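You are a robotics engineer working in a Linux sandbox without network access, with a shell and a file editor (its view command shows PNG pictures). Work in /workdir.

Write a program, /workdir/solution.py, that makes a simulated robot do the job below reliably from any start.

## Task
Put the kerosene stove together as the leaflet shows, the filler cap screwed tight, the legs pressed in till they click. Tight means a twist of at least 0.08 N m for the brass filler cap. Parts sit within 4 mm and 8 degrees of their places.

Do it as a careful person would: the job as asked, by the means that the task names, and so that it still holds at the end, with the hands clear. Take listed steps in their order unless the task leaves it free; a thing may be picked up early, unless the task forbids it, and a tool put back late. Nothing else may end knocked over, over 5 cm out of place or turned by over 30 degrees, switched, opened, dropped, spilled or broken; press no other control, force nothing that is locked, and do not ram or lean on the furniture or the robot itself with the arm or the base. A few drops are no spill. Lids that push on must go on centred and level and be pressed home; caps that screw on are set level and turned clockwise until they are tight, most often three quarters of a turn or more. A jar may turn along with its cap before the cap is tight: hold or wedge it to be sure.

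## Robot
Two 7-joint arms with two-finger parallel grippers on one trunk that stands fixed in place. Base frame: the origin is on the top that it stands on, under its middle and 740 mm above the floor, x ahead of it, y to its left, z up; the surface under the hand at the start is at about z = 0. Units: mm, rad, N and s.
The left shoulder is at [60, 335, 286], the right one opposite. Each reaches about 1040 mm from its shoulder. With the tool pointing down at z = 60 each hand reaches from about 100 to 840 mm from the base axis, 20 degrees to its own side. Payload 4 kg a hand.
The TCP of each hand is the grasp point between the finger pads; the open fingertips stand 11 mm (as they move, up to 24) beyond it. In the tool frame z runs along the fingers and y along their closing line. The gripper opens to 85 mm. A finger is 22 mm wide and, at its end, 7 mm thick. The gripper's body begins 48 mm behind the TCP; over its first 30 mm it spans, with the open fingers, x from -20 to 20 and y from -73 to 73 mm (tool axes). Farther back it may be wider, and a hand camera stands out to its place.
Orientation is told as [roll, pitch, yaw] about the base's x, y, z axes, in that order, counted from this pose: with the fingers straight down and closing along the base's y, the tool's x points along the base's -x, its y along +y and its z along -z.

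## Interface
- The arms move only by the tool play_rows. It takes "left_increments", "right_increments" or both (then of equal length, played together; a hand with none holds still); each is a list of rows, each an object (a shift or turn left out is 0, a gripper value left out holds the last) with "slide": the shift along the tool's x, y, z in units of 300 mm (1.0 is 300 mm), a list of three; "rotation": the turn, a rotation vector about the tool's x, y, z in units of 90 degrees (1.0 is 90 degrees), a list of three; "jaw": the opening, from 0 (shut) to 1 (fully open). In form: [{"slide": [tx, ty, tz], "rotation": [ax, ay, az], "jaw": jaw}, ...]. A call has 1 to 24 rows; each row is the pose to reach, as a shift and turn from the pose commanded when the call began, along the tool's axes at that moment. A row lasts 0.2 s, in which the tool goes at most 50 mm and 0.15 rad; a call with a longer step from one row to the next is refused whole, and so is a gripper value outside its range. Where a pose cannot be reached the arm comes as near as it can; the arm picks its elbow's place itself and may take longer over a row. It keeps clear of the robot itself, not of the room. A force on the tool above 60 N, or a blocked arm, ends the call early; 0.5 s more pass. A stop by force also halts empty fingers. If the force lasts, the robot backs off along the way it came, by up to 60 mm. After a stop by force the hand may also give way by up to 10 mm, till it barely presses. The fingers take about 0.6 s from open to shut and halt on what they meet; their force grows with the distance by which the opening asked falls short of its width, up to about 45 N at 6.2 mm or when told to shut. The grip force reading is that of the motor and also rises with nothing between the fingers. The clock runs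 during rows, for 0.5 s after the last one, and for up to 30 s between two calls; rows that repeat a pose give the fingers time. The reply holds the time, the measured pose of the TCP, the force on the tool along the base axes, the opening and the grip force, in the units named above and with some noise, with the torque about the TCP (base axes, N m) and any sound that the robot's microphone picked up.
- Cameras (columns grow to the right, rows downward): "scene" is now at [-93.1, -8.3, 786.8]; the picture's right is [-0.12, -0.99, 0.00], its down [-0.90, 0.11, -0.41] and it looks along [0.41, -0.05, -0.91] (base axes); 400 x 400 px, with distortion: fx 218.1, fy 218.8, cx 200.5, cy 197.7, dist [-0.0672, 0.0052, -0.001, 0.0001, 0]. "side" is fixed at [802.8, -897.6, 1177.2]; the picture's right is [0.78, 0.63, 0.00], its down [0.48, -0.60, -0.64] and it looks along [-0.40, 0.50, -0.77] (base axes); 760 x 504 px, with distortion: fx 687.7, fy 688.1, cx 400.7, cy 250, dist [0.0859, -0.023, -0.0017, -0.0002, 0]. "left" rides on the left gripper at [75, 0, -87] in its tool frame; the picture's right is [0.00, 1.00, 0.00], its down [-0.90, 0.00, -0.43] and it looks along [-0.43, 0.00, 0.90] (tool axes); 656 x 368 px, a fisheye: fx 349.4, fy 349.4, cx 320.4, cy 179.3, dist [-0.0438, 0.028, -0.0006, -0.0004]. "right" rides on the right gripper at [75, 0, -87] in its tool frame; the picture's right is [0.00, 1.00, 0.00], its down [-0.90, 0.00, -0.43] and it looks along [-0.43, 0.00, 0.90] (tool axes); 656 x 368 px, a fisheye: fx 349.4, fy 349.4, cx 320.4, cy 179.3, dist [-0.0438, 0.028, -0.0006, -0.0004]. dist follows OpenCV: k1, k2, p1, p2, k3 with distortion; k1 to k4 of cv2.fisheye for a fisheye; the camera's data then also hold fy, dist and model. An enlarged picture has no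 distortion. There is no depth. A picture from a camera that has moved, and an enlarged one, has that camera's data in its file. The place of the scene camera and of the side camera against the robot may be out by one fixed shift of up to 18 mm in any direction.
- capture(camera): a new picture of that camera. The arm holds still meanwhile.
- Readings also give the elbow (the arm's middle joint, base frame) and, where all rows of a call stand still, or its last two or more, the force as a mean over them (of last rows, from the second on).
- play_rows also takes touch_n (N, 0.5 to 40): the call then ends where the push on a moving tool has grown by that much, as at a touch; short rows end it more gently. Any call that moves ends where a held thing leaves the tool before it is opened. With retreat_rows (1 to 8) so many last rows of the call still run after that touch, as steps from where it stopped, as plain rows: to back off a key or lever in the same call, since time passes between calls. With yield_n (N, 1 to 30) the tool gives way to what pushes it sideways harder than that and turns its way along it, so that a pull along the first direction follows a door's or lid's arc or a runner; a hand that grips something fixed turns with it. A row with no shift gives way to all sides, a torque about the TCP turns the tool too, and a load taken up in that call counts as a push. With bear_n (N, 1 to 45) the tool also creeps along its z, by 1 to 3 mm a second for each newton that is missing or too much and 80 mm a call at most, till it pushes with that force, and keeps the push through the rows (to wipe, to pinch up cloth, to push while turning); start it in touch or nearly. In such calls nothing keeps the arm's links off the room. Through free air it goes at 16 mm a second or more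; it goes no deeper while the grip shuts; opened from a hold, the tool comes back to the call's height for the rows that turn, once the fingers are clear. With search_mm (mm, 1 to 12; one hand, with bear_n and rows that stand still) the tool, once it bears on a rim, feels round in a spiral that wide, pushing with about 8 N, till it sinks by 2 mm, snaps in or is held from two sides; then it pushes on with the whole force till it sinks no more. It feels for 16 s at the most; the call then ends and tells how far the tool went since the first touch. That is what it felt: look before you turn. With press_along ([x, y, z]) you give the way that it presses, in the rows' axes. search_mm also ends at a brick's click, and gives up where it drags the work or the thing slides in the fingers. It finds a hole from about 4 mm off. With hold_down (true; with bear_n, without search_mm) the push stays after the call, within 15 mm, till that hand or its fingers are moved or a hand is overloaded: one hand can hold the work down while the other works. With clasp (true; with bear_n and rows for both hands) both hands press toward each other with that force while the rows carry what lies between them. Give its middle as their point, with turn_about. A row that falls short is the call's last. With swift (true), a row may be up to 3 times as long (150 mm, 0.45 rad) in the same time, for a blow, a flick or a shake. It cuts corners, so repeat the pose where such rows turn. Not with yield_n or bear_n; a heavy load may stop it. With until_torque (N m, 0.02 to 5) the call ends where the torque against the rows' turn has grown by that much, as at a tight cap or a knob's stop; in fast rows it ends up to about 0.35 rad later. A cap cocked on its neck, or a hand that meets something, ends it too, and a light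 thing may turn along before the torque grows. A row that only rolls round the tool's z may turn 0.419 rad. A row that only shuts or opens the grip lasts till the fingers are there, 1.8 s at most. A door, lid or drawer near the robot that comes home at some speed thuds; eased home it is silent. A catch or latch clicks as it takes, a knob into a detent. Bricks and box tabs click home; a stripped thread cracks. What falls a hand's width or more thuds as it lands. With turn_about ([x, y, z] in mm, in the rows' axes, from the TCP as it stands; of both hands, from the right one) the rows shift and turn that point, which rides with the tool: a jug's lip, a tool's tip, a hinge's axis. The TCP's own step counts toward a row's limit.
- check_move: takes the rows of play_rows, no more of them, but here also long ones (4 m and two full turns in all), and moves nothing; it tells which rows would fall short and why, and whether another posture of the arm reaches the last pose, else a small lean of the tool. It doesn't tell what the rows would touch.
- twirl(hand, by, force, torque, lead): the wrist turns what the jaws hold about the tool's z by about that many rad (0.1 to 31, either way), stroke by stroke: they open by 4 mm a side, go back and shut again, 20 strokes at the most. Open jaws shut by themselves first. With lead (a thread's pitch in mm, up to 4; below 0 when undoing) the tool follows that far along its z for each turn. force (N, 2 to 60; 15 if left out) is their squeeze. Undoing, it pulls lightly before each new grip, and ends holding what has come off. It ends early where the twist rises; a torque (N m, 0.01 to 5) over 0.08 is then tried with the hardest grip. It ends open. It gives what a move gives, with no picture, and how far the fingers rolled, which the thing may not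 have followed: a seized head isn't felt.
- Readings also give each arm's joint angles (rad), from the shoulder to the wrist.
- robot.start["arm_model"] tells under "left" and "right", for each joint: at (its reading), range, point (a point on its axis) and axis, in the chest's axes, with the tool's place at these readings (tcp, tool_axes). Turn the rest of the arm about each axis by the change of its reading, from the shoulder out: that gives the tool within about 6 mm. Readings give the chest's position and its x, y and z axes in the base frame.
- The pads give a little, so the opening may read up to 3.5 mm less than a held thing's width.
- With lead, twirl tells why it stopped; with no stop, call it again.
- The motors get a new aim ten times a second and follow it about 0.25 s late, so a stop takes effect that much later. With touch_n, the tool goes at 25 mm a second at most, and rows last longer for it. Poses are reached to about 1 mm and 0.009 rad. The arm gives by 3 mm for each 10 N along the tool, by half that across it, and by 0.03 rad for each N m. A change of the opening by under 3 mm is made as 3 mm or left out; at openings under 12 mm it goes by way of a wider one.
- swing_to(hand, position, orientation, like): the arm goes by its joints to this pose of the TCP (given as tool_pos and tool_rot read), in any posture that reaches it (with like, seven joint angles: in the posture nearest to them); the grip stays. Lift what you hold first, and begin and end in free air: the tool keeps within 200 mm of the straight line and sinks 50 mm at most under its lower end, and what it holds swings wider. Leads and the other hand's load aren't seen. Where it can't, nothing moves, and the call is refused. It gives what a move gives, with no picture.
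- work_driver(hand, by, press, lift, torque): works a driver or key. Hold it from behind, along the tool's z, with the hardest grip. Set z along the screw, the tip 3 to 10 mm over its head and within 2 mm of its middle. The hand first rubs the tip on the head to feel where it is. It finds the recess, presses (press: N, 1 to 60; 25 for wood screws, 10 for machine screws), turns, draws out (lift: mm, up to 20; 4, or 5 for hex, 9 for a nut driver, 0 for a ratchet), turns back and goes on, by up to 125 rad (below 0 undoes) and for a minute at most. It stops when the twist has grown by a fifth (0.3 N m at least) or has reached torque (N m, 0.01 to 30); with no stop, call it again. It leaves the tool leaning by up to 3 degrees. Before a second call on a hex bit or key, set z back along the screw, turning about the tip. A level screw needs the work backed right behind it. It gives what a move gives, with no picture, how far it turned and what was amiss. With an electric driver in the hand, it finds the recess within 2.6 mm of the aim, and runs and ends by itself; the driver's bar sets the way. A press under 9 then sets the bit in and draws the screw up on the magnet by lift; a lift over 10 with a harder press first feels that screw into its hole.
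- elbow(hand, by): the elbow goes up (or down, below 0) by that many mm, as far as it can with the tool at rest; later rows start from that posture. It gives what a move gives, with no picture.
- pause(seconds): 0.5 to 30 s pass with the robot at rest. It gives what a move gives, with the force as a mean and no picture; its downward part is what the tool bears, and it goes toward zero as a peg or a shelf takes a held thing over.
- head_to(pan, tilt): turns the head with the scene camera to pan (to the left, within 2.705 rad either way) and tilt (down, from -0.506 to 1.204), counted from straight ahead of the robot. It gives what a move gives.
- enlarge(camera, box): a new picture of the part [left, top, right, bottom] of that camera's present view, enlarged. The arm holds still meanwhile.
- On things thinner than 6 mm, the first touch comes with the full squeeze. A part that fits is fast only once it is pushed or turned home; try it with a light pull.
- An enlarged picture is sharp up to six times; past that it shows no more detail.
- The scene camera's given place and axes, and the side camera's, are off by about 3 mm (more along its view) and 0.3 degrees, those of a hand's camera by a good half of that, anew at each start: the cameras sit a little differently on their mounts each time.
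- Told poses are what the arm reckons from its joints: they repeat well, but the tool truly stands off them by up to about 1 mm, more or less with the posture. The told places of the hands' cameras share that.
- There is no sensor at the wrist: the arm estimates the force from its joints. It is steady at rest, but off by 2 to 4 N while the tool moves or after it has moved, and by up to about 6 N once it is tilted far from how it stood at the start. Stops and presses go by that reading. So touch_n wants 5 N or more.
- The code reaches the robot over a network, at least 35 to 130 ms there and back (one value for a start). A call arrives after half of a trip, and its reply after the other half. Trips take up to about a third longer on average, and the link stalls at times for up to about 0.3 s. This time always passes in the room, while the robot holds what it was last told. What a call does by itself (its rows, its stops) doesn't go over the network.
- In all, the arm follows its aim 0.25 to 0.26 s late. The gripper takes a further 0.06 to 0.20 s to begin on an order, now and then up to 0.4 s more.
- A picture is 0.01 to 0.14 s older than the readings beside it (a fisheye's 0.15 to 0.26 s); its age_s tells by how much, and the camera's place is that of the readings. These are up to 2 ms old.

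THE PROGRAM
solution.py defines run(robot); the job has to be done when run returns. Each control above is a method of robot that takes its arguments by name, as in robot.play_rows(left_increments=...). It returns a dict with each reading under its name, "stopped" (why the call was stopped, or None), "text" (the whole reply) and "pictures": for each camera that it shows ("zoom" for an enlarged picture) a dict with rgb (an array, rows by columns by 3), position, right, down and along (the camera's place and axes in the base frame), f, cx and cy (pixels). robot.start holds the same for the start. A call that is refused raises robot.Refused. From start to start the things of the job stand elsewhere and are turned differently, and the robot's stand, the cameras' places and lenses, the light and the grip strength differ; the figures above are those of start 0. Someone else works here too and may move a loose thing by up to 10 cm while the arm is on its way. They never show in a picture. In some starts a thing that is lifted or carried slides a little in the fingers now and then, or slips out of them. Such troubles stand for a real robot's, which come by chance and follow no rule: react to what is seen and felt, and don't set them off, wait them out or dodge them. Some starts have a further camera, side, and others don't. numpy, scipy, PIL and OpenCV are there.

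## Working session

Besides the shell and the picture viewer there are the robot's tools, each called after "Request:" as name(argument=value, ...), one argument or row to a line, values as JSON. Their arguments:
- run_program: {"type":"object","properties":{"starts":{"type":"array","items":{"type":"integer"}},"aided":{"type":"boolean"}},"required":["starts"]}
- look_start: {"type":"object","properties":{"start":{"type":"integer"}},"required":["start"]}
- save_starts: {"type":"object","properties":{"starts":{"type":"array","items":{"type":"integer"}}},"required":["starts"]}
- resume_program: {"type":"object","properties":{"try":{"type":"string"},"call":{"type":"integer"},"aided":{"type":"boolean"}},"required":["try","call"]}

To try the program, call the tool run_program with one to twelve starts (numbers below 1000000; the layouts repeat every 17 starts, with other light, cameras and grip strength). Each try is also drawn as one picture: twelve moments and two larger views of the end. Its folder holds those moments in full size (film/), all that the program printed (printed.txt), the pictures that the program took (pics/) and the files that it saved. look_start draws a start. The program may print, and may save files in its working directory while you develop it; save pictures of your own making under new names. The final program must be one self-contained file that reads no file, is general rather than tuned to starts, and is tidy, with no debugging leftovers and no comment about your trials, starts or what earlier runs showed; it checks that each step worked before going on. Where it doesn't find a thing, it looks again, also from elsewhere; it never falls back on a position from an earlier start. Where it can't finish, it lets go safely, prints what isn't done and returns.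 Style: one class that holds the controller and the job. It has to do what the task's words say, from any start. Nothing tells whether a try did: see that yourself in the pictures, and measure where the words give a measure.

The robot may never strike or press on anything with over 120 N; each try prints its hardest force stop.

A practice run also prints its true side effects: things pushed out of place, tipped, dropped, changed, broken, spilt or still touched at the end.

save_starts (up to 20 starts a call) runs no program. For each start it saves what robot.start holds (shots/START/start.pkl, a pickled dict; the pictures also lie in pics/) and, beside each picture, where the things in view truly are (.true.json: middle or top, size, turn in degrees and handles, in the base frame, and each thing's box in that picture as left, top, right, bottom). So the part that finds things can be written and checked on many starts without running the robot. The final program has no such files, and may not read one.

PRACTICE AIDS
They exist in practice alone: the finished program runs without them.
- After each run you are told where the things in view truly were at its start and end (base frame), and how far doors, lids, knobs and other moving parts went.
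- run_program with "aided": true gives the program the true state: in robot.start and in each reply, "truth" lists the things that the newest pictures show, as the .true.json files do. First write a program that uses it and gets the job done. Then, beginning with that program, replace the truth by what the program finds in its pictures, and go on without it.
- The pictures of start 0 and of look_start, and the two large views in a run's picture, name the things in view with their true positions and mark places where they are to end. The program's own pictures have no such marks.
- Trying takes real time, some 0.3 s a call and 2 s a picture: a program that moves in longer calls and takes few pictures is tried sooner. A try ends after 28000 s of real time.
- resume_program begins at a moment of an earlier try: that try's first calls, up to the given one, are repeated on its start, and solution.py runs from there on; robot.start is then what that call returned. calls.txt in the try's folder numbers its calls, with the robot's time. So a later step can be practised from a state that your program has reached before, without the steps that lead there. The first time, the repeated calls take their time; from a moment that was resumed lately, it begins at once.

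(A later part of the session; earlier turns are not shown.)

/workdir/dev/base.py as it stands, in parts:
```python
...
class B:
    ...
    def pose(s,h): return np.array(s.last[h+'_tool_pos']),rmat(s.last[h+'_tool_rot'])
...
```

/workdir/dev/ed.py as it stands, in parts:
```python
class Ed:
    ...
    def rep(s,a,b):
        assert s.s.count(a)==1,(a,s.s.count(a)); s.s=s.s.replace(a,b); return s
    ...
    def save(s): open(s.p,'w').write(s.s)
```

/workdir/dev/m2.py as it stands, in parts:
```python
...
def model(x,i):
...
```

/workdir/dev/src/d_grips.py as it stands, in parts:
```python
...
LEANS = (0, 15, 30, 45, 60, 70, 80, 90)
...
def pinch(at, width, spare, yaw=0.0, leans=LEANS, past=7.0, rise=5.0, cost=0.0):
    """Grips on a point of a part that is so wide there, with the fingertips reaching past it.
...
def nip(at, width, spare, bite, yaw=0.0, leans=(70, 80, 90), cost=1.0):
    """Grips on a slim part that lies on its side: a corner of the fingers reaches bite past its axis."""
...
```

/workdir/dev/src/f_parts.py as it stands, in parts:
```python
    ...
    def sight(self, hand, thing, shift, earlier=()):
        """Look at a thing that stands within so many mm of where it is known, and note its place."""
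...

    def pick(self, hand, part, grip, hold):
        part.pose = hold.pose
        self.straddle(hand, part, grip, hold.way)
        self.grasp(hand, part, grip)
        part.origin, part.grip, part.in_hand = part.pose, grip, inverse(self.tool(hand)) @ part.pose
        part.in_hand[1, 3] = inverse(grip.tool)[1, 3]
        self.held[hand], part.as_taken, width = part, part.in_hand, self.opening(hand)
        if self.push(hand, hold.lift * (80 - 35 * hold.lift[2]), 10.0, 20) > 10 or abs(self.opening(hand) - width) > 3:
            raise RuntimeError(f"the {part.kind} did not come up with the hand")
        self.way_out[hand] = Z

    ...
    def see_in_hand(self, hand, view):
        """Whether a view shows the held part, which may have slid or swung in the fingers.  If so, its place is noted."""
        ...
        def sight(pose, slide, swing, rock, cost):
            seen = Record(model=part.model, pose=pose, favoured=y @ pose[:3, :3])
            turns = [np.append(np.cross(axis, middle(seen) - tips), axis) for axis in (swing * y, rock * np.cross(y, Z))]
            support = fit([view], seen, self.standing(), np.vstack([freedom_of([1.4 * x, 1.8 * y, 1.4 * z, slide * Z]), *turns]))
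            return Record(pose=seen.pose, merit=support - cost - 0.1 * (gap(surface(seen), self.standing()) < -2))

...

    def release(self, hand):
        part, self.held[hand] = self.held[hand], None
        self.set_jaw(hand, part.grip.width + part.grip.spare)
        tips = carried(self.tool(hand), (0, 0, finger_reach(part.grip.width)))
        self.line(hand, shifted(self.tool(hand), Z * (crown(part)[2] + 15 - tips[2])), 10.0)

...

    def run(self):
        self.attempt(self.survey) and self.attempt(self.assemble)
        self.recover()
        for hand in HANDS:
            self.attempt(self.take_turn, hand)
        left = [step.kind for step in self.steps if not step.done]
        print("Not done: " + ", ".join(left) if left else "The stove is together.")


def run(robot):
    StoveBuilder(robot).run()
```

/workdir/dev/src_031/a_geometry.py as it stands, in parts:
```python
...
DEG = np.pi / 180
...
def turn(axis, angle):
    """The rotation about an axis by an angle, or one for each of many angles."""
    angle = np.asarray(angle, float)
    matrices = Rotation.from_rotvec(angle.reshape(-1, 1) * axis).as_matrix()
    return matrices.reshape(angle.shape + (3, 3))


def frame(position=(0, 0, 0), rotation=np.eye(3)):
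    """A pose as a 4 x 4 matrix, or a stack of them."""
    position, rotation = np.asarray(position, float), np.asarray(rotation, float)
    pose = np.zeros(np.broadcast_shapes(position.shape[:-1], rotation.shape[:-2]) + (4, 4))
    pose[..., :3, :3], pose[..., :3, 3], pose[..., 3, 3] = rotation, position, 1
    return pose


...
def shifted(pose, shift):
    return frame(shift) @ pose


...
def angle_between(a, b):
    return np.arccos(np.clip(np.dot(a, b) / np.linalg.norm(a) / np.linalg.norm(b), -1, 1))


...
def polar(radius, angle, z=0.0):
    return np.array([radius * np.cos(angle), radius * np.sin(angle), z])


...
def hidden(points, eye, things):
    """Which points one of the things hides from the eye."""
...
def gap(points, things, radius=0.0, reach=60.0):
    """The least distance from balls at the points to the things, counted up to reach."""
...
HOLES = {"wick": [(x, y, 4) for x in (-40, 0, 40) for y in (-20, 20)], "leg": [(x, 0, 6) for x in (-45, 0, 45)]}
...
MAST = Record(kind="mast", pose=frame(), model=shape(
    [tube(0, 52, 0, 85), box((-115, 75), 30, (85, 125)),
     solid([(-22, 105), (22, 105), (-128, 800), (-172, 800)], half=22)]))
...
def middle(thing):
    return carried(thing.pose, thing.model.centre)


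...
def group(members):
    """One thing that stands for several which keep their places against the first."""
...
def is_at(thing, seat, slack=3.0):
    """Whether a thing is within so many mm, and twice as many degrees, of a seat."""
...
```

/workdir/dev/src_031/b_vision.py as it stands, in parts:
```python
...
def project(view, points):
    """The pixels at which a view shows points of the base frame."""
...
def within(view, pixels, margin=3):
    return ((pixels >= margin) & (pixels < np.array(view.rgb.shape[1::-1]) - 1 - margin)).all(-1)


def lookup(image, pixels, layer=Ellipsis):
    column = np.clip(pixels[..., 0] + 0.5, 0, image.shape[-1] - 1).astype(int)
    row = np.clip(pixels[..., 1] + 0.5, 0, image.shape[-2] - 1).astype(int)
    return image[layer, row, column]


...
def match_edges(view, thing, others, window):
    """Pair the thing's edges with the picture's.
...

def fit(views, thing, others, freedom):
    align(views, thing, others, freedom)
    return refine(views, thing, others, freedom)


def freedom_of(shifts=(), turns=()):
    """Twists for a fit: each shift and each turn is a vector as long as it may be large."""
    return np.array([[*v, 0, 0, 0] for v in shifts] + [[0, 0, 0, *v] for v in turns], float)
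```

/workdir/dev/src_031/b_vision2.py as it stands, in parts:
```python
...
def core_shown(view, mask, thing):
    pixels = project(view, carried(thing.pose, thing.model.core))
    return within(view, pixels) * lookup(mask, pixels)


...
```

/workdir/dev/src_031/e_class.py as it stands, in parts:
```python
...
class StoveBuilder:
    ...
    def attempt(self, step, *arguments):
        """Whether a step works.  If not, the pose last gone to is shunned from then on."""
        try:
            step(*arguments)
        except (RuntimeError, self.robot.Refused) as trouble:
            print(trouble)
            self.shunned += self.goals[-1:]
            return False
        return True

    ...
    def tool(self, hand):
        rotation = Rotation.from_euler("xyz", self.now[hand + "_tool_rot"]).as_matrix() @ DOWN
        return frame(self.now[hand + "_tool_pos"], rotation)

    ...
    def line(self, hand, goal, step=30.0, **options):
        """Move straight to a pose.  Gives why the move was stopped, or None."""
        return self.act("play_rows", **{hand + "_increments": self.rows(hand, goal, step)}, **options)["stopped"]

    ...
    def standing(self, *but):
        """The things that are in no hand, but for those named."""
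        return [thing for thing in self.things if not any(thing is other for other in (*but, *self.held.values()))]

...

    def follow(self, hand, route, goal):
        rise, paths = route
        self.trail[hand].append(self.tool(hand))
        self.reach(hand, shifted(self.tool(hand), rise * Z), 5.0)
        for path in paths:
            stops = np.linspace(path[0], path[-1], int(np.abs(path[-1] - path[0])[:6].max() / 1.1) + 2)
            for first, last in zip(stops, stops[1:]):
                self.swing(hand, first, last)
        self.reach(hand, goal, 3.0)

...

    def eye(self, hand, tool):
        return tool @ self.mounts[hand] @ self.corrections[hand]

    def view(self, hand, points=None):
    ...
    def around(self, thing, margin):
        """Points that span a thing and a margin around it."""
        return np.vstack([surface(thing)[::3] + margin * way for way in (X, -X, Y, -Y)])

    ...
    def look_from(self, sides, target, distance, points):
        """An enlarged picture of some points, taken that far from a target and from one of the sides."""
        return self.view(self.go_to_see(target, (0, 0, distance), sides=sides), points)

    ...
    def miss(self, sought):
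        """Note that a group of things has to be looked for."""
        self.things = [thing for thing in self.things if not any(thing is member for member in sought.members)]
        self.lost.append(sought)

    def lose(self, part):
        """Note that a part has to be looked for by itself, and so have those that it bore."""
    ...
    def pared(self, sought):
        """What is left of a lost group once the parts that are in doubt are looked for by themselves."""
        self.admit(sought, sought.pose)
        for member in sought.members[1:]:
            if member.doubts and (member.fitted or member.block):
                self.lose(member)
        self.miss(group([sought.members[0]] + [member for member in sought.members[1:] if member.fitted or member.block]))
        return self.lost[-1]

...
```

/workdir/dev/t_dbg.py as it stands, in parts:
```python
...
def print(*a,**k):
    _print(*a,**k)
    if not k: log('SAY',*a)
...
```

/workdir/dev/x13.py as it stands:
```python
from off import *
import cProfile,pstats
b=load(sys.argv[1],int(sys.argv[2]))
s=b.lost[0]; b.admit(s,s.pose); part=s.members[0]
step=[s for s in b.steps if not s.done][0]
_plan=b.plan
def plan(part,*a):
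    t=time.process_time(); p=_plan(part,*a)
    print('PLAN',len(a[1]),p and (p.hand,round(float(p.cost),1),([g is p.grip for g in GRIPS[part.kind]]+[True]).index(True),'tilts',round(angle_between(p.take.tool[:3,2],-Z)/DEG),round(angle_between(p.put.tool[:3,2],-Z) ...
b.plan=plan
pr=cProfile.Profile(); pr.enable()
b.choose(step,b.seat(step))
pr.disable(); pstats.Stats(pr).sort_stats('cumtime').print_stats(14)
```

```bash
cd /workdir/dev; cat src/b_vision2.py; ./build.sh; awk 'length>120{print FILENAME":"FNR": "length}' src/*.py | tr '\n' ' '; wc ../solution.py
```

```text
# ---------------------------------------------------------------- finding things

def ramp(value, zero, one):
    return np.clip((value - zero) / (one - zero), 0, 1)


def table_pixels(rgb):
    """Where a picture shows the pink table top."""
    red, green, blue = np.moveaxis(np.log(cv2.GaussianBlur(rgb, (0, 0), 1.0).astype(np.float32) + 4), -1, 0)
    return (red - green > 0.2) & (red - green < 0.7) & (green - blue < 0.7 * (red - green)) & (green > blue - 0.15) & (red > 4.2)


def colour_share(view, colours):
    """How much each pixel has one of the named colours, judged against the table's."""
    if "colours" not in view.cache:
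        logs = np.log(cv2.GaussianBlur(view.rgb, (0, 0), 0.6).astype(np.float32) + 4)
        table = table_pixels(view.rgb)
        reference = np.median(logs[table], axis=0) if table.mean() > 0.02 else np.log([180, 128, 118])
        red, green, blue = np.moveaxis(logs - reference, -1, 0)
        glaring = ramp(green - max(green.max(), 0.5), -0.1, -0.04) * ramp(logs[..., 1] - logs[..., 2], 0.05, 0.1)
        yellow = np.maximum(ramp(green - blue, 0.15, 0.3), glaring) * ramp(red - green, -0.6, -0.45)
        greenish = ramp(red - green, -0.45, -0.65)
        plain = ramp(red - green, -0.08, -0.18) * (1 - greenish) * ramp(green - blue, 0.4, 0.25)
        pale = plain * ramp(green, -0.7, -0.4)
        shaded = ramp(green - blue, 0.04, 0.1) * ramp(green - blue, 0.45, 0.35) * ramp(green, 0.05, -0.1)
        view.cache["colours"] = {
            "yellow": yellow, "green": greenish, "pale": pale,
            "cream": np.maximum(pale * np.maximum(ramp(green - blue, -0.07, -0.02), glaring),
                                shaded * ramp(red - green, 0.08, 0.0)) * ramp(red - green, -0.5, -0.38),
            "dark": ramp(red, -0.4, -0.75) * (1 - greenish * ramp(green, -1.0, -0.6)) * ramp(green - blue, 0.5, 0.35),
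            "steel": np.maximum(plain, ramp(red, -0.15, -0.35)) * (1 - yellow) * (1 - greenish)}
    return np.max([view.cache["colours"][name] for name in colours], axis=0)


def uncovered(view, things):
    """A mask of the pixels that show neither the robot nor one of the things."""
    mask = np.ones(view.rgb.shape[:2], np.uint8)
    for thing in [*view.robot, *things]:
        for patch in thing.model.patches:
            points = carried(thing.pose, patch)
            points = points[(points - view.pose[:3, 3]) @ view.pose[:3, 2] > 30]
            if len(points) > 2:
                cv2.fillConvexPoly(mask, cv2.convexHull(np.clip(project(view, points), -4000, 4000).astype(np.int32)), 0)
    return cv2.erode(mask, np.ones((3, 3), np.uint8)).astype(np.float32)


def colour_match(model, poses, views, masks, shares, samples):
    """For each pose, how well the views show a model's colours on it and others around it."""
    score = np.zeros(len(poses))
    for points, weight in ((model.core, 1.0), (model.halo, -0.7)):
        placed, hits, seen = carried(poses, points[:samples]), 0.0, 0.2 * samples
        for view, share, mask in zip(views, shares, masks):
            pixels = project(view, placed)
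            shown = within(view, pixels)
            hits, seen = hits + (lookup(share, pixels) * shown).sum(1), seen + (lookup(mask, pixels) * shown).sum(1)
        score += weight * hits / seen
    return score


def likely_poses(model, stance, views, masks, shares, area):
    """The few places and turns in an area where the colours best match a model in a stance."""
    step = max(4.0, model.size / 14)
    spots = grid(area, step)
    middles, promising = spots + Z * carried(stance, model.centre)[2], np.zeros(len(spots), bool)
    reach = step + max(distance(model, model.centre[None])[0], 0)
    for view, share in zip(views, shares):
        pixels = project(view, middles)
        away = cv2.distanceTransform((share < 0.6).astype(np.uint8), cv2.DIST_L2, 3)
        promising |= within(view, pixels) & (lookup(away, pixels) * np.linalg.norm(middles - view.pose[:3, 3], axis=1) / view.f < reach)
    fold = model.fold if abs(stance[2, 2]) > 0.99 else 1
    yaws = np.arange(0, 2 * np.pi / fold, 15 * DEG) if fold else np.zeros(1)
    centred = shifted(stance, -carried(stance, model.centre) * (1, 1, 0))
    poses = (frame(spots[promising, None], turn(Z, yaws)) @ centred).reshape(-1, 4, 4)
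    poses = poses[(outside(area, carried(poses, model.core[:10])) < 10).all(1)]
    for samples, keep in ((10, 2000), (60, None)):
        score = colour_match(model, poses, views, masks, shares, samples)
        order = np.argsort(-score)[:keep]
        poses, score = poses[order], score[order]
    found = []
    while len(found) < 5 and len(score) and score[0] > 0.2:
        found.append(poses[0])
        centres = carried(poses, model.centre)
        alike = (poses[:, :3, :3] * poses[0, :3, :3]).sum((1, 2)) > 1 + 2 * np.cos(25 * DEG)
        apart = (np.linalg.norm(centres - centres[0], axis=1) > min(model.size / 2, 3 * step)) | ~alike
        poses, score = poses[apart], score[apart]
    return found


def outside(area, points):
    """How far points lie outside a convex area whose corners run anticlockwise; below zero inside."""
    sides = np.roll(area, -1, 0) - area
    normals = sides[:, ::-1] * (1, -1) / np.linalg.norm(sides, axis=1, keepdims=True)
    return (points[..., :2] @ normals.T - (area * normals).sum(1)).max(-1)


def grid(area, step):
    """Points that far apart all over an area of the table."""
    (left, front), (right, back) = area.min(0), area.max(0)
    spots = np.stack(np.meshgrid(np.arange(left, right, step), np.arange(front, back, step), 0.0), -1).reshape(-1, 3)
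    return spots[outside(area, spots) < 0]


def square(middle, half):
    return middle[:2] + half * np.array([(-1, -1), (1, -1), (1, 1), (-1, 1)])


def clarity(view, points, things):
    """How well a view shows each of the points, from 0 to 1."""
    eye = view.pose[:3, 3]
    shown = within(view, project(view, points), 15)
    shown[shown] = ~hidden(points[shown], eye, [*view.robot, *things])
    covered = np.array([gap(point, things, reach=1) < 0 for point in points])
    return np.maximum(shown * ramp(np.linalg.norm(points - eye, axis=1), 800, 550), covered)


def on_table(thing, shift, yaw):
    """The freedom of a thing that rests on a level surface."""
    round_from_above = thing.model.fold == 0 and abs(thing.pose[2, 2]) > 0.99
    return freedom_of([shift * X, shift * Y], [] if round_from_above else [yaw * Z])


def table_outline(picture):
    """The corners of the table top, from a picture of the scene camera."""
    mask = cv2.morphologyEx(table_pixels(picture["rgb"]).astype(np.uint8), cv2.MORPH_OPEN, np.ones((5, 5), np.uint8))
    _, labels, stats, _ = cv2.connectedComponentsWithStats(mask)
    sizes = stats[:, cv2.CC_STAT_AREA] * (np.arange(len(stats)) > 0)
    pixels = np.argwhere((sizes > 0.1 * sizes.max())[labels])[:, None, ::-1].astype(float)
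    lens = np.array([[picture["f"], 0, picture["cx"]], [0, picture.get("fy", picture["f"]), picture["cy"]], [0, 0, 1]])
    slopes = cv2.undistortPoints(pixels, lens, picture.get("dist"))[:, 0]
    rays = slopes @ np.stack([picture["right"], picture["down"]]) + picture["along"]
    rays = rays[rays[:, 2] < -0.3]
    points = picture["position"] - rays * picture["position"][2] / rays[:, 2:]
    corners = cv2.boxPoints(cv2.minAreaRect(points[:, :2].astype(np.float32)))
    return cv2.convexHull(corners, clockwise=False)[:, 0].astype(float)


def elbow_room(table):
    """The area over which the arms may move: the table and a rim, but for wedges at its corners, where walls may come close."""
    corners = []
    for before, corner, after in zip(np.roll(table, 1, 0), table, np.roll(table, -1, 0)):
        coming, going = unit(corner - before), unit(after - corner)
        corners += [corner - 200 * going - 290 * coming, corner, corner + 200 * coming + 290 * going]
    return np.array(corners)


def camera_pose(picture):
    axes = np.stack([picture["right"], picture["down"], picture["along"]], 1)
    return frame(picture["position"], Rotation.from_matrix(axes).as_matrix())


def search(sought, views, known, area, guesses=()):
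    """The places in an area of the table where the views may show a thing, the likeliest first, with their merits."""
    model, found, poses = sought.model, [], list(guesses)
    masks = [uncovered(view, known) for view in views]
    shares = [colour_share(view, model.colours) * mask for view, mask in zip(views, masks)]
    for stance in sought.stances:
        poses += likely_poses(model, stance, views, masks, shares, area)
    for pose in poses:
        thing = Record(model=model, pose=pose)
        shown = np.array([core_shown(view, mask, thing) for view, mask in zip(views, masks)])
        showing, thing.shown = [view for view, row in zip(views, shown) if row.mean() > 0.25], shown.any(0).mean()
        if thing.shown > 0.5 and showing:
            freedom = np.vstack([on_table(thing, max(4, model.size / 10), 12 * DEG), freedom_of([3 * Z])])
            thing.support = fit(showing, thing, known, freedom)
            thing.merit = thing.support * colour_match(model, thing.pose[None], views, masks, shares, 60)[0]
            thing.pose = shifted(thing.pose, Z * (pose[2, 3] - thing.pose[2, 3]))
            if gap(carried(thing.pose, model.core), [MAST, *known]) > -2:
                found.append(thing)
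    return sorted(found, key=lambda thing: -thing.merit)


def colour_volume(model, views, known, table, centre, radius):
    """Cells in the space over a part of the table that tell how well the views bear out a model's colours there.

    A cell is near 1 where all views that can see it show those colours, near -1 where they do not,
    and lower still inside the known things.  A colour says little where a known thing accounts for it.
    """
    cell, reach = max(3.0, model.size / 24), radius + model.size
    top = max(surface(thing)[:, 2].max() for thing in known) if known else 0.0
    axes = [np.arange(-reach, reach, cell) + centre[0], np.arange(-reach, reach, cell) + centre[1],
            np.arange(-model.size, top + 1.5 * model.size, cell)]
    points = np.stack(np.meshgrid(*axes, indexing="ij"), -1).reshape(-1, 3)
    room = gaps(points, known, 0.7 * model.size)
    values = np.where(room < -cell / 2, -3.0, -1.0).astype(np.float32)
    near = (room >= -cell / 2) & (room < 0.7 * model.size) & (outside(table, points) < -10)
    near &= np.linalg.norm((points - centre)[:, :2], axis=1) < radius
    votes, weights = 0.0, 0.7
    alike = [thing for thing in known if any(thing.kind in MISTAKABLE.get(colour, ()) for colour in model.colours)]
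    for view in views:
        pixels = project(view, points[near])
        shown = within(view, pixels) * lookup(uncovered(view, []), pixels)
        shown[shown > 0] = ~hidden(points[near][shown > 0], view.pose[:3, 3], known)
        share = lookup(np.minimum(colour_share(view, model.colours), 0.73 + 0.27 * uncovered(view, alike)), pixels)
        votes, weights = votes + shown * (3 * share - 2), weights + shown
    values[near] = np.maximum(votes / weights, -1)
    return Record(values=values.reshape([len(axis) for axis in axes]), origin=points[0], cell=cell, points=points)


def attitudes(model):
    """Rotations that cover, some 15 degrees apart, all the ways in which a model can be turned."""
    count = 220 if model.fold == 0 else 120
    tilts, headings = np.arccos(np.linspace(1, -1, count)), np.arange(count) * np.pi * (3 - np.sqrt(5))
    rolls = np.arange(0, 2 * np.pi / model.fold, 2 * np.pi / min(model.size / 2.4, 60)) if model.fold else np.zeros(1)
    return ((turn(Z, headings) @ turn(Y, tilts))[:, None] @ turn(Z, rolls)).reshape(-1, 3, 3)


def likely_anywhere(model, volume, count):
    """The poses, at any height and tilt, at which a model best fills the cells that have its colours."""
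    values, strides = volume.values.ravel(), np.array(volume.values.strides) // volume.values.itemsize
    nearness = uniform_filter(np.maximum(volume.values, 0) ** 2, int(0.7 * model.size / volume.cell) | 1).ravel()
    spots = np.argsort(-nearness)[:30000]
    rotations, rows = attitudes(model), []
    for number, rotation in enumerate(rotations):
        core, halo = (np.round((points - model.centre) @ rotation.T / volume.cell).astype(int) @ strides
                      for points in (model.core, model.halo))
        kept = spots[np.argpartition(-values.take(spots + core[:12, None], mode="clip").sum(0), 400)[:400]]
        score = (values.take(kept + core[:, None], mode="clip").mean(0)
                 - np.maximum(values.take(kept + halo[:, None], mode="clip"), 0).mean(0))
        rows += [(score[best], kept[best], number) for best in np.argsort(-score)[:40]]
    _, spots, numbers = np.array(sorted(rows, reverse=True)).T.astype(int)
    centres, rotations, found = volume.points[spots], rotations[numbers], []
    while len(found) < count and len(centres):
        found.append(frame(centres[0] - rotations[0] @ model.centre, rotations[0]))
        alike = (rotations * rotations[0]).sum((1, 2)) > 1 + 2 * np.cos(30 * DEG)
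        if model.fold == 0:
            alike = rotations[:, :, 2] @ rotations[0, :, 2] > np.cos(25 * DEG)
        apart = (np.linalg.norm(centres - centres[0], axis=1) > 2.5 * volume.cell) | ~alike
        centres, rotations = centres[apart], rotations[apart]
    return found


def search_anywhere(model, views, known, table, centre, radius, guesses=()):
    """The likeliest pose of a thing that may lie on or against the known ones near a place, with its merit."""
    known = [thing for thing in known if np.linalg.norm((surface(thing) - centre)[:, :2], axis=1).min() < radius + 60]
    volume = colour_volume(model, views, known, table, centre, radius)

    def fitted(pose):
        thing = Record(model=model, pose=pose)
        for size in (1.0, 0.4):
            turns = 0.2 * size * thing.pose[:3, :3].T[:3 if model.fold else 2]
            thing.support = fit(views, thing, known, freedom_of(1.3 * size * volume.cell * np.eye(3), turns))
            if thing.support < 0.2:
                break
        cells = (carried(thing.pose, model.core) - volume.origin) / volume.cell
        colour = np.maximum(map_coordinates(volume.values, cells.T, order=0, cval=-1), -1).mean()
        points = surface(thing)
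        afloat = gaps(points, known, 20).min() - 3
        shown = sorted(np.mean(within(view, project(view, points)) & ~hidden(points, view.pose[:3, 3], known + view.robot))
                       for view in views)
        thing.merit = thing.support * ramp(colour, -0.8, 0.4) * ramp(afloat, 6, 0) * ramp(shown[-2], 0.05, 0.35)
        return thing

    best = max(map(fitted, [*guesses, *likely_anywhere(model, volume, 30)]), key=lambda thing: thing.merit)
    if model is MODELS["cap"] and (twin := fitted(upended(best))).merit > 0.7 * best.merit:
        return max(best, twin, key=lambda thing: evidence(views, thing, known))
    return best


def register(view, things, others):
    """Take up the small error in a view's pose by fitting things that are known.  Gives the fit's support."""
    seen = group(things)
    support = fit([view], seen, others, freedom_of([3 * X, 3 * Y, 2 * Z], [0.01 * Z]))
    if support > 0.25:
        view.pose = things[0].pose @ inverse(seen.pose) @ view.pose
    return support


def core_shown(view, mask, thing):
    pixels = project(view, carried(thing.pose, thing.model.core))
    return within(view, pixels) * lookup(mask, pixels)


def hand_eye(sights, others, pose):
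    """The pose of a thing and the camera's shift on its mount that agree best with several views.

    Each sight is a view and the thing as fitted to that view alone.
    """
    own = freedom_of([10 * X, 10 * Y, 0.6 * Z], [0.002 * X, 0.002 * Y, 0.1 * Z])
    mount = freedom_of([2 * X, 2 * Y, 3 * Z], [0.003 * X, 0.003 * Y, 0.003 * Z])
    equations = []
    for view, seen in sights:
        points, misses, change, trust = match_edges(view, seen, others, 2.0)
        points_now = carried(pose @ inverse(seen.pose), points)
        misses = misses + ((points - points_now) * change).sum(1)
        eye, axes = view.pose[:3, 3], view.pose[:3, :3]
        slopes = np.hstack([np.hstack([change, np.cross(points - pose[:3, 3], change)]) @ own.T,
                            -np.hstack([change @ axes, np.cross(points - eye, change) @ axes]) @ mount.T])
        equations.append((slopes, misses, trust))
    slopes, misses, trust = map(np.concatenate, zip(*equations))
    step = np.zeros(12)
    for softness in (30.0, 3.0, 0.7):
        step += solve_robustly(slopes, misses - slopes @ step, trust, step, softness)
    return twisted(pose, step[:6] @ own, pose[:3, 3]), twisted(np.eye(4), step[6:] @ mount, np.zeros(3))
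src/a_geometry.py:304: 129 src/a_geometry.py:306: 132 src/b_vision.py:116: 122 src/b_vision.py:147: 121 src/b_vision2.py:12: 129 src/b_vision2.py:45: 121 src/b_vision2.py:71: 136 src/b_vision2.py:140: 128 src/b_vision2.py:250: 123 src/c_arm.py:42: 122 src/d_grips.py:38: 123 src/d_grips.py:50: 124 src/e_class.py:88: 128 src/e_class.py:103: 126 src/e_class.py:137: 125 src/e_class.py:212: 128 src/e_class.py:280: 128 src/e_class.py:304: 124 src/e_class.py:320: 122 src/e_class.py:402: 122 src/e_class.py:411: 122 src/e_class.py:412: 126 src/e_class.py:457: 122 src/f_parts.py:12: 136 src/f_parts.py:32: 129 src/f_parts.py:91: 121 src/f_parts.py:100: 121 src/f_parts.py:216: 127 src/f_parts.py:223: 122 src/f_parts.py:230: 121 src/f_parts.py:231: 129 src/f_parts.py:339: 126   2158  14160 115963 ../solution.py
```

```bash
cd /workdir/dev; cp stove.py /tmp/before.py; awk 'length>120{print FILENAME":"FNR":"$0}' src/*.py
```

```text
src/a_geometry.py:304:        [box((-57, 57), 37, (0, 28))] + [tube(0, 4.3, 0, 24, at=hole, cut=True) for hole in HOLES["wick"]], ("yellow",), fold=2),
src/a_geometry.py:306:        [box((-62, 62), 17, (0, 17.5))] + [tube(0, 4.3, 0, 11.5, at=hole, cut=True) for hole in HOLES["leg"]], ("yellow",), fold=2),
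src/b_vision.py:116:    reach = np.max(np.linalg.norm(freedom[:, :3], axis=1) + np.linalg.norm(freedom[:, 3:], axis=1) * thing.model.size / 2)
src/b_vision.py:147:        points, misses, change, trust = map(np.concatenate, zip(*(match_edges(v, thing, others, window) for v in views)))
src/b_vision2.py:12:    return (red - green > 0.2) & (red - green < 0.7) & (green - blue < 0.7 * (red - green)) & (green > blue - 0.15) & (red > 4.2)
src/b_vision2.py:45:                cv2.fillConvexPoly(mask, cv2.convexHull(np.clip(project(view, points), -4000, 4000).astype(np.int32)), 0)
src/b_vision2.py:71:        promising |= within(view, pixels) & (lookup(away, pixels) * np.linalg.norm(middles - view.pose[:3, 3], axis=1) / view.f < reach)
src/b_vision2.py:140:    """The area over which the arms may move: the table and a rim, but for wedges at its corners, where walls may come close."""
src/b_vision2.py:250:        shown = sorted(np.mean(within(view, project(view, points)) & ~hidden(points, view.pose[:3, 3], known + view.robot))
src/c_arm.py:42:        q1, q2 = np.arctan2(flip * elbow[:, 1], flip * elbow[:, 0]), flip * np.arccos(np.clip(elbow[:, 2] / upper, -1, 1))
src/d_grips.py:38:    return [Record(tool=frame(length / 2 * Z, turn(Z, yaw) @ turn(X, side * DEG)) @ tips, width=length, spare=10, cost=4.0)
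src/d_grips.py:50:    "leg": (pinch((0, 0, 91), 13, 9) + [grip for z in (105, 75, 45) for grip in nip((0, 0, z), 13, 9, 5.8, leans=LEANS[3:])]
src/e_class.py:88:            stopped = self.line(hand, goal if askew else shifted(tool, miss * (1 if np.abs(miss).max() > 1.2 else 0.7)), **wary)
src/e_class.py:103:        rows = [{"slide": [0, 0, lead * a / (2 * np.pi) / 300], "rotation": [0, 0, a / (np.pi / 2)]} for a in angles.tolist()]
src/e_class.py:137:        """The least distances from an arm with its load, over the postures: to the things, and to the robot or the walls."""
src/e_class.py:212:            self.act("swing_to", hand=hand, position=tools[-1, :3, 3].tolist(), orientation=angles.tolist(), like=last.tolist())
src/e_class.py:280:        whole = Record(pose=self.eye(hand, self.tool(hand)), f=lens["f"], centre=(lens["cx"], lens["cy"]), fisheye=lens["dist"])
src/e_class.py:304:                        cost += min((8 * angle_between(sight, side) for side in sides), default=2 * angle_between(sight, Z))
src/e_class.py:320:            if hand and self.attempt(self.take_turn, hand, tool, frame(target)) and self.attempt(self.travel, hand, tool):
src/e_class.py:402:        """Look from all round for a part that may lie on or against others near a place, and note the likeliest sight."""
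src/e_class.py:411:        points = np.array([near * (1, 1, 0) + polar(radius, angle, z) for angle in range(7) for z in (0, target[2] + 20)])
src/e_class.py:412:        views = [self.look_from([polar(0.7, angle, 1)], target, 200, points) for angle in np.array([45, 135, 225, 315]) * DEG]
src/e_class.py:457:        self.miss(group([sought.members[0]] + [member for member in sought.members[1:] if member.fitted or member.block]))
src/f_parts.py:12:        fair = (tilts < 95 * DEG) & (np.abs(tools[:, 2, 1]) < 0.75) & ((shut @ tools[:, 2, :3].T).min(0) + tools[:, 2, 3] > level + 0.3)
src/f_parts.py:32:        from_robot = min(gap(fingers, [MAST, self.pillars[hand][0]], reach=35), gap(fingers + [[0 * Z], [150 * Z]], pillar, 3.0),
src/f_parts.py:91:        stretch = sum(np.abs(np.linalg.norm((spots - arm.points[1])[:, :2], axis=1) - 430) for arm in self.arms.values())
src/f_parts.py:100:        """For each of a few clear places, the poses in which a part can rest there, and a cost for those not upright."""
src/f_parts.py:216:                load = [Record(model=part.model, pose=shifted(entry, shift)), Record(model=gripper, pose=shifted(tool, shift))]
src/f_parts.py:223:        """Whether a view shows the held part, which may have slid or swung in the fingers.  If so, its place is noted."""
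src/f_parts.py:230:            turns = [np.append(np.cross(axis, middle(seen) - tips), axis) for axis in (swing * y, rock * np.cross(y, Z))]
src/f_parts.py:231:            support = fit([view], seen, self.standing(), np.vstack([freedom_of([1.4 * x, 1.8 * y, 1.4 * z, slide * Z]), *turns]))
src/f_parts.py:339:            if self.see_in_hand(hand, self.view(hand, self.around(part, 15))) and not is_at(part, shifted(pose, 60 * Z), 4.0):
```

```bash
cd /workdir/dev; cat > unused.py <<'EOF'
import ast,re,collections
s=open('stove.py').read(); t=ast.parse(s)
words=collections.Counter(re.findall(r'[A-Za-z_]\w*',s))
for n in ast.walk(t):
    if isinstance(n,(ast.FunctionDef,ast.ClassDef)) and words[n.name]<2: print('unused def',n.name)
    if isinstance(n,ast.FunctionDef):
        st=collections.Counter(); ld=set()
        for m in ast.walk(n):
            if isinstance(m,ast.Name): (ld.add(m.id) if isinstance(m.ctx,ast.Load) else st.update([m.id]))
            if isinstance(m,ast.AugAssign) and isinstance(m.target,ast.Name): ld.add(m.target.id)
        for a in list(st)+[a.arg for a in n.args.args]:
            if a not in ld and a not in('_','self'): print('unused local',n.name,a)
        if not ast.get_docstring(n): print('  nodoc',n.name,len(n.body),end=';')
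print()
for n in t.body:
    if isinstance(n,ast.Assign):
        for m in ast.walk(n.targets[0]):
            if isinstance(m,ast.Name) and words[m.id]<2: print('unused const',m.id)
    if isinstance(n,(ast.Import,ast.ImportFrom)):
        for a in n.names:
            if words[a.asname or a.name]<2: print('unused import',a.name)
attrs_st={m.attr for m in ast.walk(t) if isinstance(m,ast.Attribute) and isinstance(m.ctx,ast.Store)}|{k.arg for m in ast.walk(t) if isinstance(m,ast.Call) and getattr(m.func,'id','')=='Record' for k in m.keywords if k.arg}
attrs_ld={m.attr for m in ast.walk(t) if isinstance(m,ast.Attribute) and isinstance(m.ctx,ast.Load)}
print('attrs never read',attrs_st-attrs_ld)
EOF
python3 unused.py
```

```text
  nodoc inverse 1;  nodoc shifted 1;  nodoc angle_between 1;  nodoc unit 1;  nodoc polar 1;  nodoc box 1;  nodoc tube 1;  nodoc solid_distance 10;  nodoc middle 1;  nodoc surface 1;  nodoc within 1;  nodoc lookup 3;  nodoc pixel_size 1;  nodoc edge_normals 4;  nodoc fit 2;  nodoc ramp 1;  nodoc square 1;  nodoc camera_pose 2;  nodoc core_shown 2;  nodoc both_ways 1;  nodoc run 1;  nodoc fitted 9;unused def __init__
  nodoc __init__ 15;  nodoc tool 2;  nodoc joints 1;  nodoc opening 1;  nodoc set_jaw 1;  nodoc of_kind 1;  nodoc follow 5;  nodoc eye 1;  nodoc grasp 2;  nodoc pick 8;  nodoc release 4;  nodoc bases 1;  nodoc seat 2;  nodoc run 5;  nodoc unsure 1;  nodoc room_along 3;  nodoc least 2;  nodoc sight 4;
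attrs never read {'favoured'}
```

```bash
cd /workdir/dev; cat > y1.py <<'EOF'
from ed import Ed
e=Ed('a_geometry.py')
e.rep('''for hole in HOLES["wick"]], ("yellow",), fold=2),''','''for hole in HOLES["wick"]],
        ("yellow",), fold=2),''')
e.rep('''for hole in HOLES["leg"]], ("yellow",), fold=2),''','''for hole in HOLES["leg"]],
        ("yellow",), fold=2),''')
e.save()
e=Ed('b_vision.py')
e.rep('''    reach = np.max(np.linalg.norm(freedom[:, :3], axis=1) + np.linalg.norm(freedom[:, 3:], axis=1) * thing.model.size / 2)
''','''    shifts, turns = np.linalg.norm(freedom.reshape(-1, 2, 3), axis=2).T
    reach = np.max(shifts + turns * thing.model.size / 2)
''')
e.rep('''        points, misses, change, trust = map(np.concatenate, zip(*(match_edges(v, thing, others, window) for v in views)))
''','''        matches = [match_edges(view, thing, others, window) for view in views]
        points, misses, change, trust = map(np.concatenate, zip(*matches))
''')
e.rep('''def fit(views, thing, others, freedom):
''','''def fit(views, thing, others, freedom):
    """Move the thing, within the freedom's twists, to where the views show it.  Gives their support, from 0 to 1."""
''')
e.save()
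e=Ed('b_vision2.py')
e.rep('''    return (red - green > 0.2) & (red - green < 0.7) & (green - blue < 0.7 * (red - green)) & (green > blue - 0.15) & (red > 4.2)
''','''    redness = red - green
    return (redness > 0.2) & (redness < 0.7) & (green - blue < 0.7 * redness) & (green > blue - 0.15) & (red > 4.2)
''')
e.rep('''                cv2.fillConvexPoly(mask, cv2.convexHull(np.clip(project(view, points), -4000, 4000).astype(np.int32)), 0)
''','''                pixels = np.clip(project(view, points), -4000, 4000).astype(np.int32)
                cv2.fillConvexPoly(mask, cv2.convexHull(pixels), 0)
''')
e.rep('''        promising |= within(view, pixels) & (lookup(away, pixels) * np.linalg.norm(middles - view.pose[:3, 3], axis=1) / view.f < reach)
''','''        ranges = np.linalg.norm(middles - view.pose[:3, 3], axis=1)
        promising |= within(view, pixels) & (lookup(away, pixels) * ranges / view.f < reach)
''')
e.rep('''"""The area over which the arms may move: the table and a rim, but for wedges at its corners, where walls may come close."""''','''"""The area over which the arms may move: the table and a rim, but for its corners, which walls may come near."""''')
e.rep('''        shown = sorted(np.mean(within(view, project(view, points)) & ~hidden(points, view.pose[:3, 3], known + view.robot))
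                       for view in views)
''','''        shown = sorted(np.mean(within(view, project(view, points))
                               & ~hidden(points, view.pose[:3, 3], known + view.robot)) for view in views)
''')
e.rep('''def core_shown(view, mask, thing):
''','''def core_shown(view, mask, thing):
    """Which points of a thing's core fall on pixels that a mask leaves open."""
''')
e.save()
e=Ed('c_arm.py')
e.rep('''        q1, q2 = np.arctan2(flip * elbow[:, 1], flip * elbow[:, 0]), flip * np.arccos(np.clip(elbow[:, 2] / upper, -1, 1))
''','''        q1 = np.arctan2(flip * elbow[:, 1], flip * elbow[:, 0])
        q2 = flip * np.arccos(np.clip(elbow[:, 2] / upper, -1, 1))
''')
e.save()
e=Ed('d_grips.py')
e.rep('''    return [Record(tool=frame(length / 2 * Z, turn(Z, yaw) @ turn(X, side * DEG)) @ tips, width=length, spare=10, cost=4.0)
            for side in (90, -90)]''','''    tools = [frame(length / 2 * Z, turn(Z, yaw) @ turn(X, side * DEG)) @ tips for side in (90, -90)]
    return [Record(tool=tool, width=length, spare=10, cost=4.0) for tool in tools]''')
e.rep('''    "leg": (pinch((0, 0, 91), 13, 9) + [grip for z in (105, 75, 45) for grip in nip((0, 0, z), 13, 9, 5.8, leans=LEANS[3:])]
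''','''    "leg": (pinch((0, 0, 91), 13, 9)
            + [grip for z in (105, 75, 45) for grip in nip((0, 0, z), 13, 9, 5.8, leans=LEANS[3:])]
''')
e.save()
e=Ed('e_class.py')
e.rep('''            stopped = self.line(hand, goal if askew else shifted(tool, miss * (1 if np.abs(miss).max() > 1.2 else 0.7)), **wary)
''','''            gain = 1 if np.abs(miss).max() > 1.2 else 0.7
            stopped = self.line(hand, goal if askew else shifted(tool, gain * miss), **wary)
''')
e.rep('''        rows = [{"slide": [0, 0, lead * a / (2 * np.pi) / 300], "rotation": [0, 0, a / (np.pi / 2)]} for a in angles.tolist()]
''','''        rows = [{"slide": [0, 0, lead * part / (2 * np.pi) / 300], "rotation": [0, 0, part / (np.pi / 2)]}
                for part in angles.tolist()]
''')
e.rep('''"""The least distances from an arm with its load, over the postures: to the things, and to the robot or the walls."""''','''"""The least distances from an arm and its load in the postures: to things, and to the robot or the walls."""''')
e.rep('''position=tools[-1, :3, 3].tolist(), orientation=angles.tolist(), like=last.tolist())''','''position=tools[-1, :3, 3].tolist(), orientation=angles.tolist(),
                     like=last.tolist())''')
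e.rep('''        whole = Record(pose=self.eye(hand, self.tool(hand)), f=lens["f"], centre=(lens["cx"], lens["cy"]), fisheye=lens["dist"])
''','''        whole = Record(pose=self.eye(hand, self.tool(hand)), f=lens["f"], centre=(lens["cx"], lens["cy"]),
                       fisheye=lens["dist"])
''')
e.rep('''                        cost += min((8 * angle_between(sight, side) for side in sides), default=2 * angle_between(sight, Z))
''','''                        cost += min((8 * angle_between(sight, side) for side in sides),
                                    default=2 * angle_between(sight, Z))
''')
e.rep('''            if hand and self.attempt(self.take_turn, hand, tool, frame(target)) and self.attempt(self.travel, hand, tool):
''','''            if hand and self.attempt(self.take_turn, hand, tool, frame(target)) \\
                    and self.attempt(self.travel, hand, tool):
''')
e.rep('''"""Look from all round for a part that may lie on or against others near a place, and note the likeliest sight."""''','''"""Look from all round for a part that may lie on or against others near a place.  Notes the best sight."""''')
e.rep('''        points = np.array([near * (1, 1, 0) + polar(radius, angle, z) for angle in range(7) for z in (0, target[2] + 20)])
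        views = [self.look_from([polar(0.7, angle, 1)], target, 200, points) for angle in np.array([45, 135, 225, 315]) * DEG]
''','''        points = near * (1, 1, 0) + [polar(radius, angle, z) for angle in range(7) for z in (0, target[2] + 20)]
        views = [self.look_from([polar(0.7, angle * DEG, 1)], target, 200, points) for angle in (45, 135, 225, 315)]
''')
e.rep('''        for member in sought.members[1:]:
            if member.doubts and (member.fitted or member.block):
                self.lose(member)
        self.miss(group([sought.members[0]] + [member for member in sought.members[1:] if member.fitted or member.block]))
''','''        first, *others = sought.members
        for member in others:
            if member.doubts and (member.fitted or member.block):
                self.lose(member)
        self.miss(group([first] + [member for member in others if member.fitted or member.block]))
''')
e.rep('''        except (RuntimeError, self.robot.Refused) as trouble:''','''        except (RuntimeError, ValueError, LookupError, self.robot.Refused) as trouble:''')
e.rep('''    def follow(self, hand, route, goal):
''','''    def follow(self, hand, route, goal):
        """Go along a route and on to its goal."""
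''')
e.rep('''    def eye(self, hand, tool):
''','''    def eye(self, hand, tool):
        """The pose of a hand's camera at a tool pose."""
''')
e.save()
e=Ed('f_parts.py')
e.rep('''        fair = (tilts < 95 * DEG) & (np.abs(tools[:, 2, 1]) < 0.75) & ((shut @ tools[:, 2, :3].T).min(0) + tools[:, 2, 3] > level + 0.3)
''','''        lowest = (shut @ tools[:, 2, :3].T).min(0) + tools[:, 2, 3]
        fair = (tilts < 95 * DEG) & (np.abs(tools[:, 2, 1]) < 0.75) & (lowest > level + 0.3)
''')
e.rep('''        from_robot = min(gap(fingers, [MAST, self.pillars[hand][0]], reach=35), gap(fingers + [[0 * Z], [150 * Z]], pillar, 3.0),
''','''        from_robot = min(gap(fingers, [MAST, self.pillars[hand][0]], reach=35),
                         gap(fingers + [[0 * Z], [150 * Z]], pillar, 3.0),
''')
e.rep('''        stretch = sum(np.abs(np.linalg.norm((spots - arm.points[1])[:, :2], axis=1) - 430) for arm in self.arms.values())
''','''        shoulders = [arm.points[1] for arm in self.arms.values()]
        stretch = sum(np.abs(np.linalg.norm((spots - shoulder)[:, :2], axis=1) - 430) for shoulder in shoulders)
''')
e.rep('''"""For each of a few clear places, the poses in which a part can rest there, and a cost for those not upright."""''','''"""For a few clear places, the poses in which a part can rest there, and a cost for those not upright."""''')
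e.rep('''                load = [Record(model=part.model, pose=shifted(entry, shift)), Record(model=gripper, pose=shifted(tool, shift))]
''','''                load = [Record(model=part.model, pose=shifted(entry, shift)),
                        Record(model=gripper, pose=shifted(tool, shift))]
''')
e.rep('''"""Whether a view shows the held part, which may have slid or swung in the fingers.  If so, its place is noted."""''','''"""Whether a view shows the held part, which may have slid or swung in the fingers.  Notes its place."""''')
e.rep('''            turns = [np.append(np.cross(axis, middle(seen) - tips), axis) for axis in (swing * y, rock * np.cross(y, Z))]
            support = fit([view], seen, self.standing(), np.vstack([freedom_of([1.4 * x, 1.8 * y, 1.4 * z, slide * Z]), *turns]))
''','''            shifts, arm = freedom_of([1.4 * x, 1.8 * y, 1.4 * z, slide * Z]), middle(seen) - tips
            turns = [np.append(np.cross(axis, arm), axis) for axis in (swing * y, rock * np.cross(y, Z))]
            support = fit([view], seen, self.standing(), np.vstack([shifts, *turns]))
''')
e.rep('''            if self.see_in_hand(hand, self.view(hand, self.around(part, 15))) and not is_at(part, shifted(pose, 60 * Z), 4.0):
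''','''            seen = self.see_in_hand(hand, self.view(hand, self.around(part, 15)))
            if seen and not is_at(part, shifted(pose, 60 * Z), 4.0):
''')
e.rep('''    def pick(self, hand, part, grip, hold):
''','''    def pick(self, hand, part, grip, hold):
        """Take a part by a grip and lift it."""
''')
e.rep('''    def release(self, hand):
''','''    def release(self, hand):
        """Open the fingers and lift them clear of the part that they held."""
''')
e.rep('''    def run(self):
        self.attempt(self.survey) and self.attempt(self.assemble)
''','''    def run(self):
        """Do the job, take the hands clear, and tell what is left."""
        if self.attempt(self.survey):
            self.attempt(self.assemble)
''')
e.save()
EOF
python3 y1.py; ./build.sh; awk 'length>120{print FILENAME":"FNR": "length}' src/*.py; python3 unused.py | grep -v nodoc; cp -r src src_034; ./build.sh t_dbg.py t_a.py; export OMP_NUM_THREADS=1; timeout 300 python3 x13.py 031_start30 388 | head -3 | cut -c1-140
```

```text
attrs never read {'favoured'}
PLAN 1 None 4.7s
PLAN 9 ('right', 11.4, 6, 'tilts', 45, 45, array([-0.7 , -0.1 ,  0.71]), array([0., 0., 1.])) 3.6s
         4078521 function calls (4078359 primitive calls) in 8.872 seconds
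```

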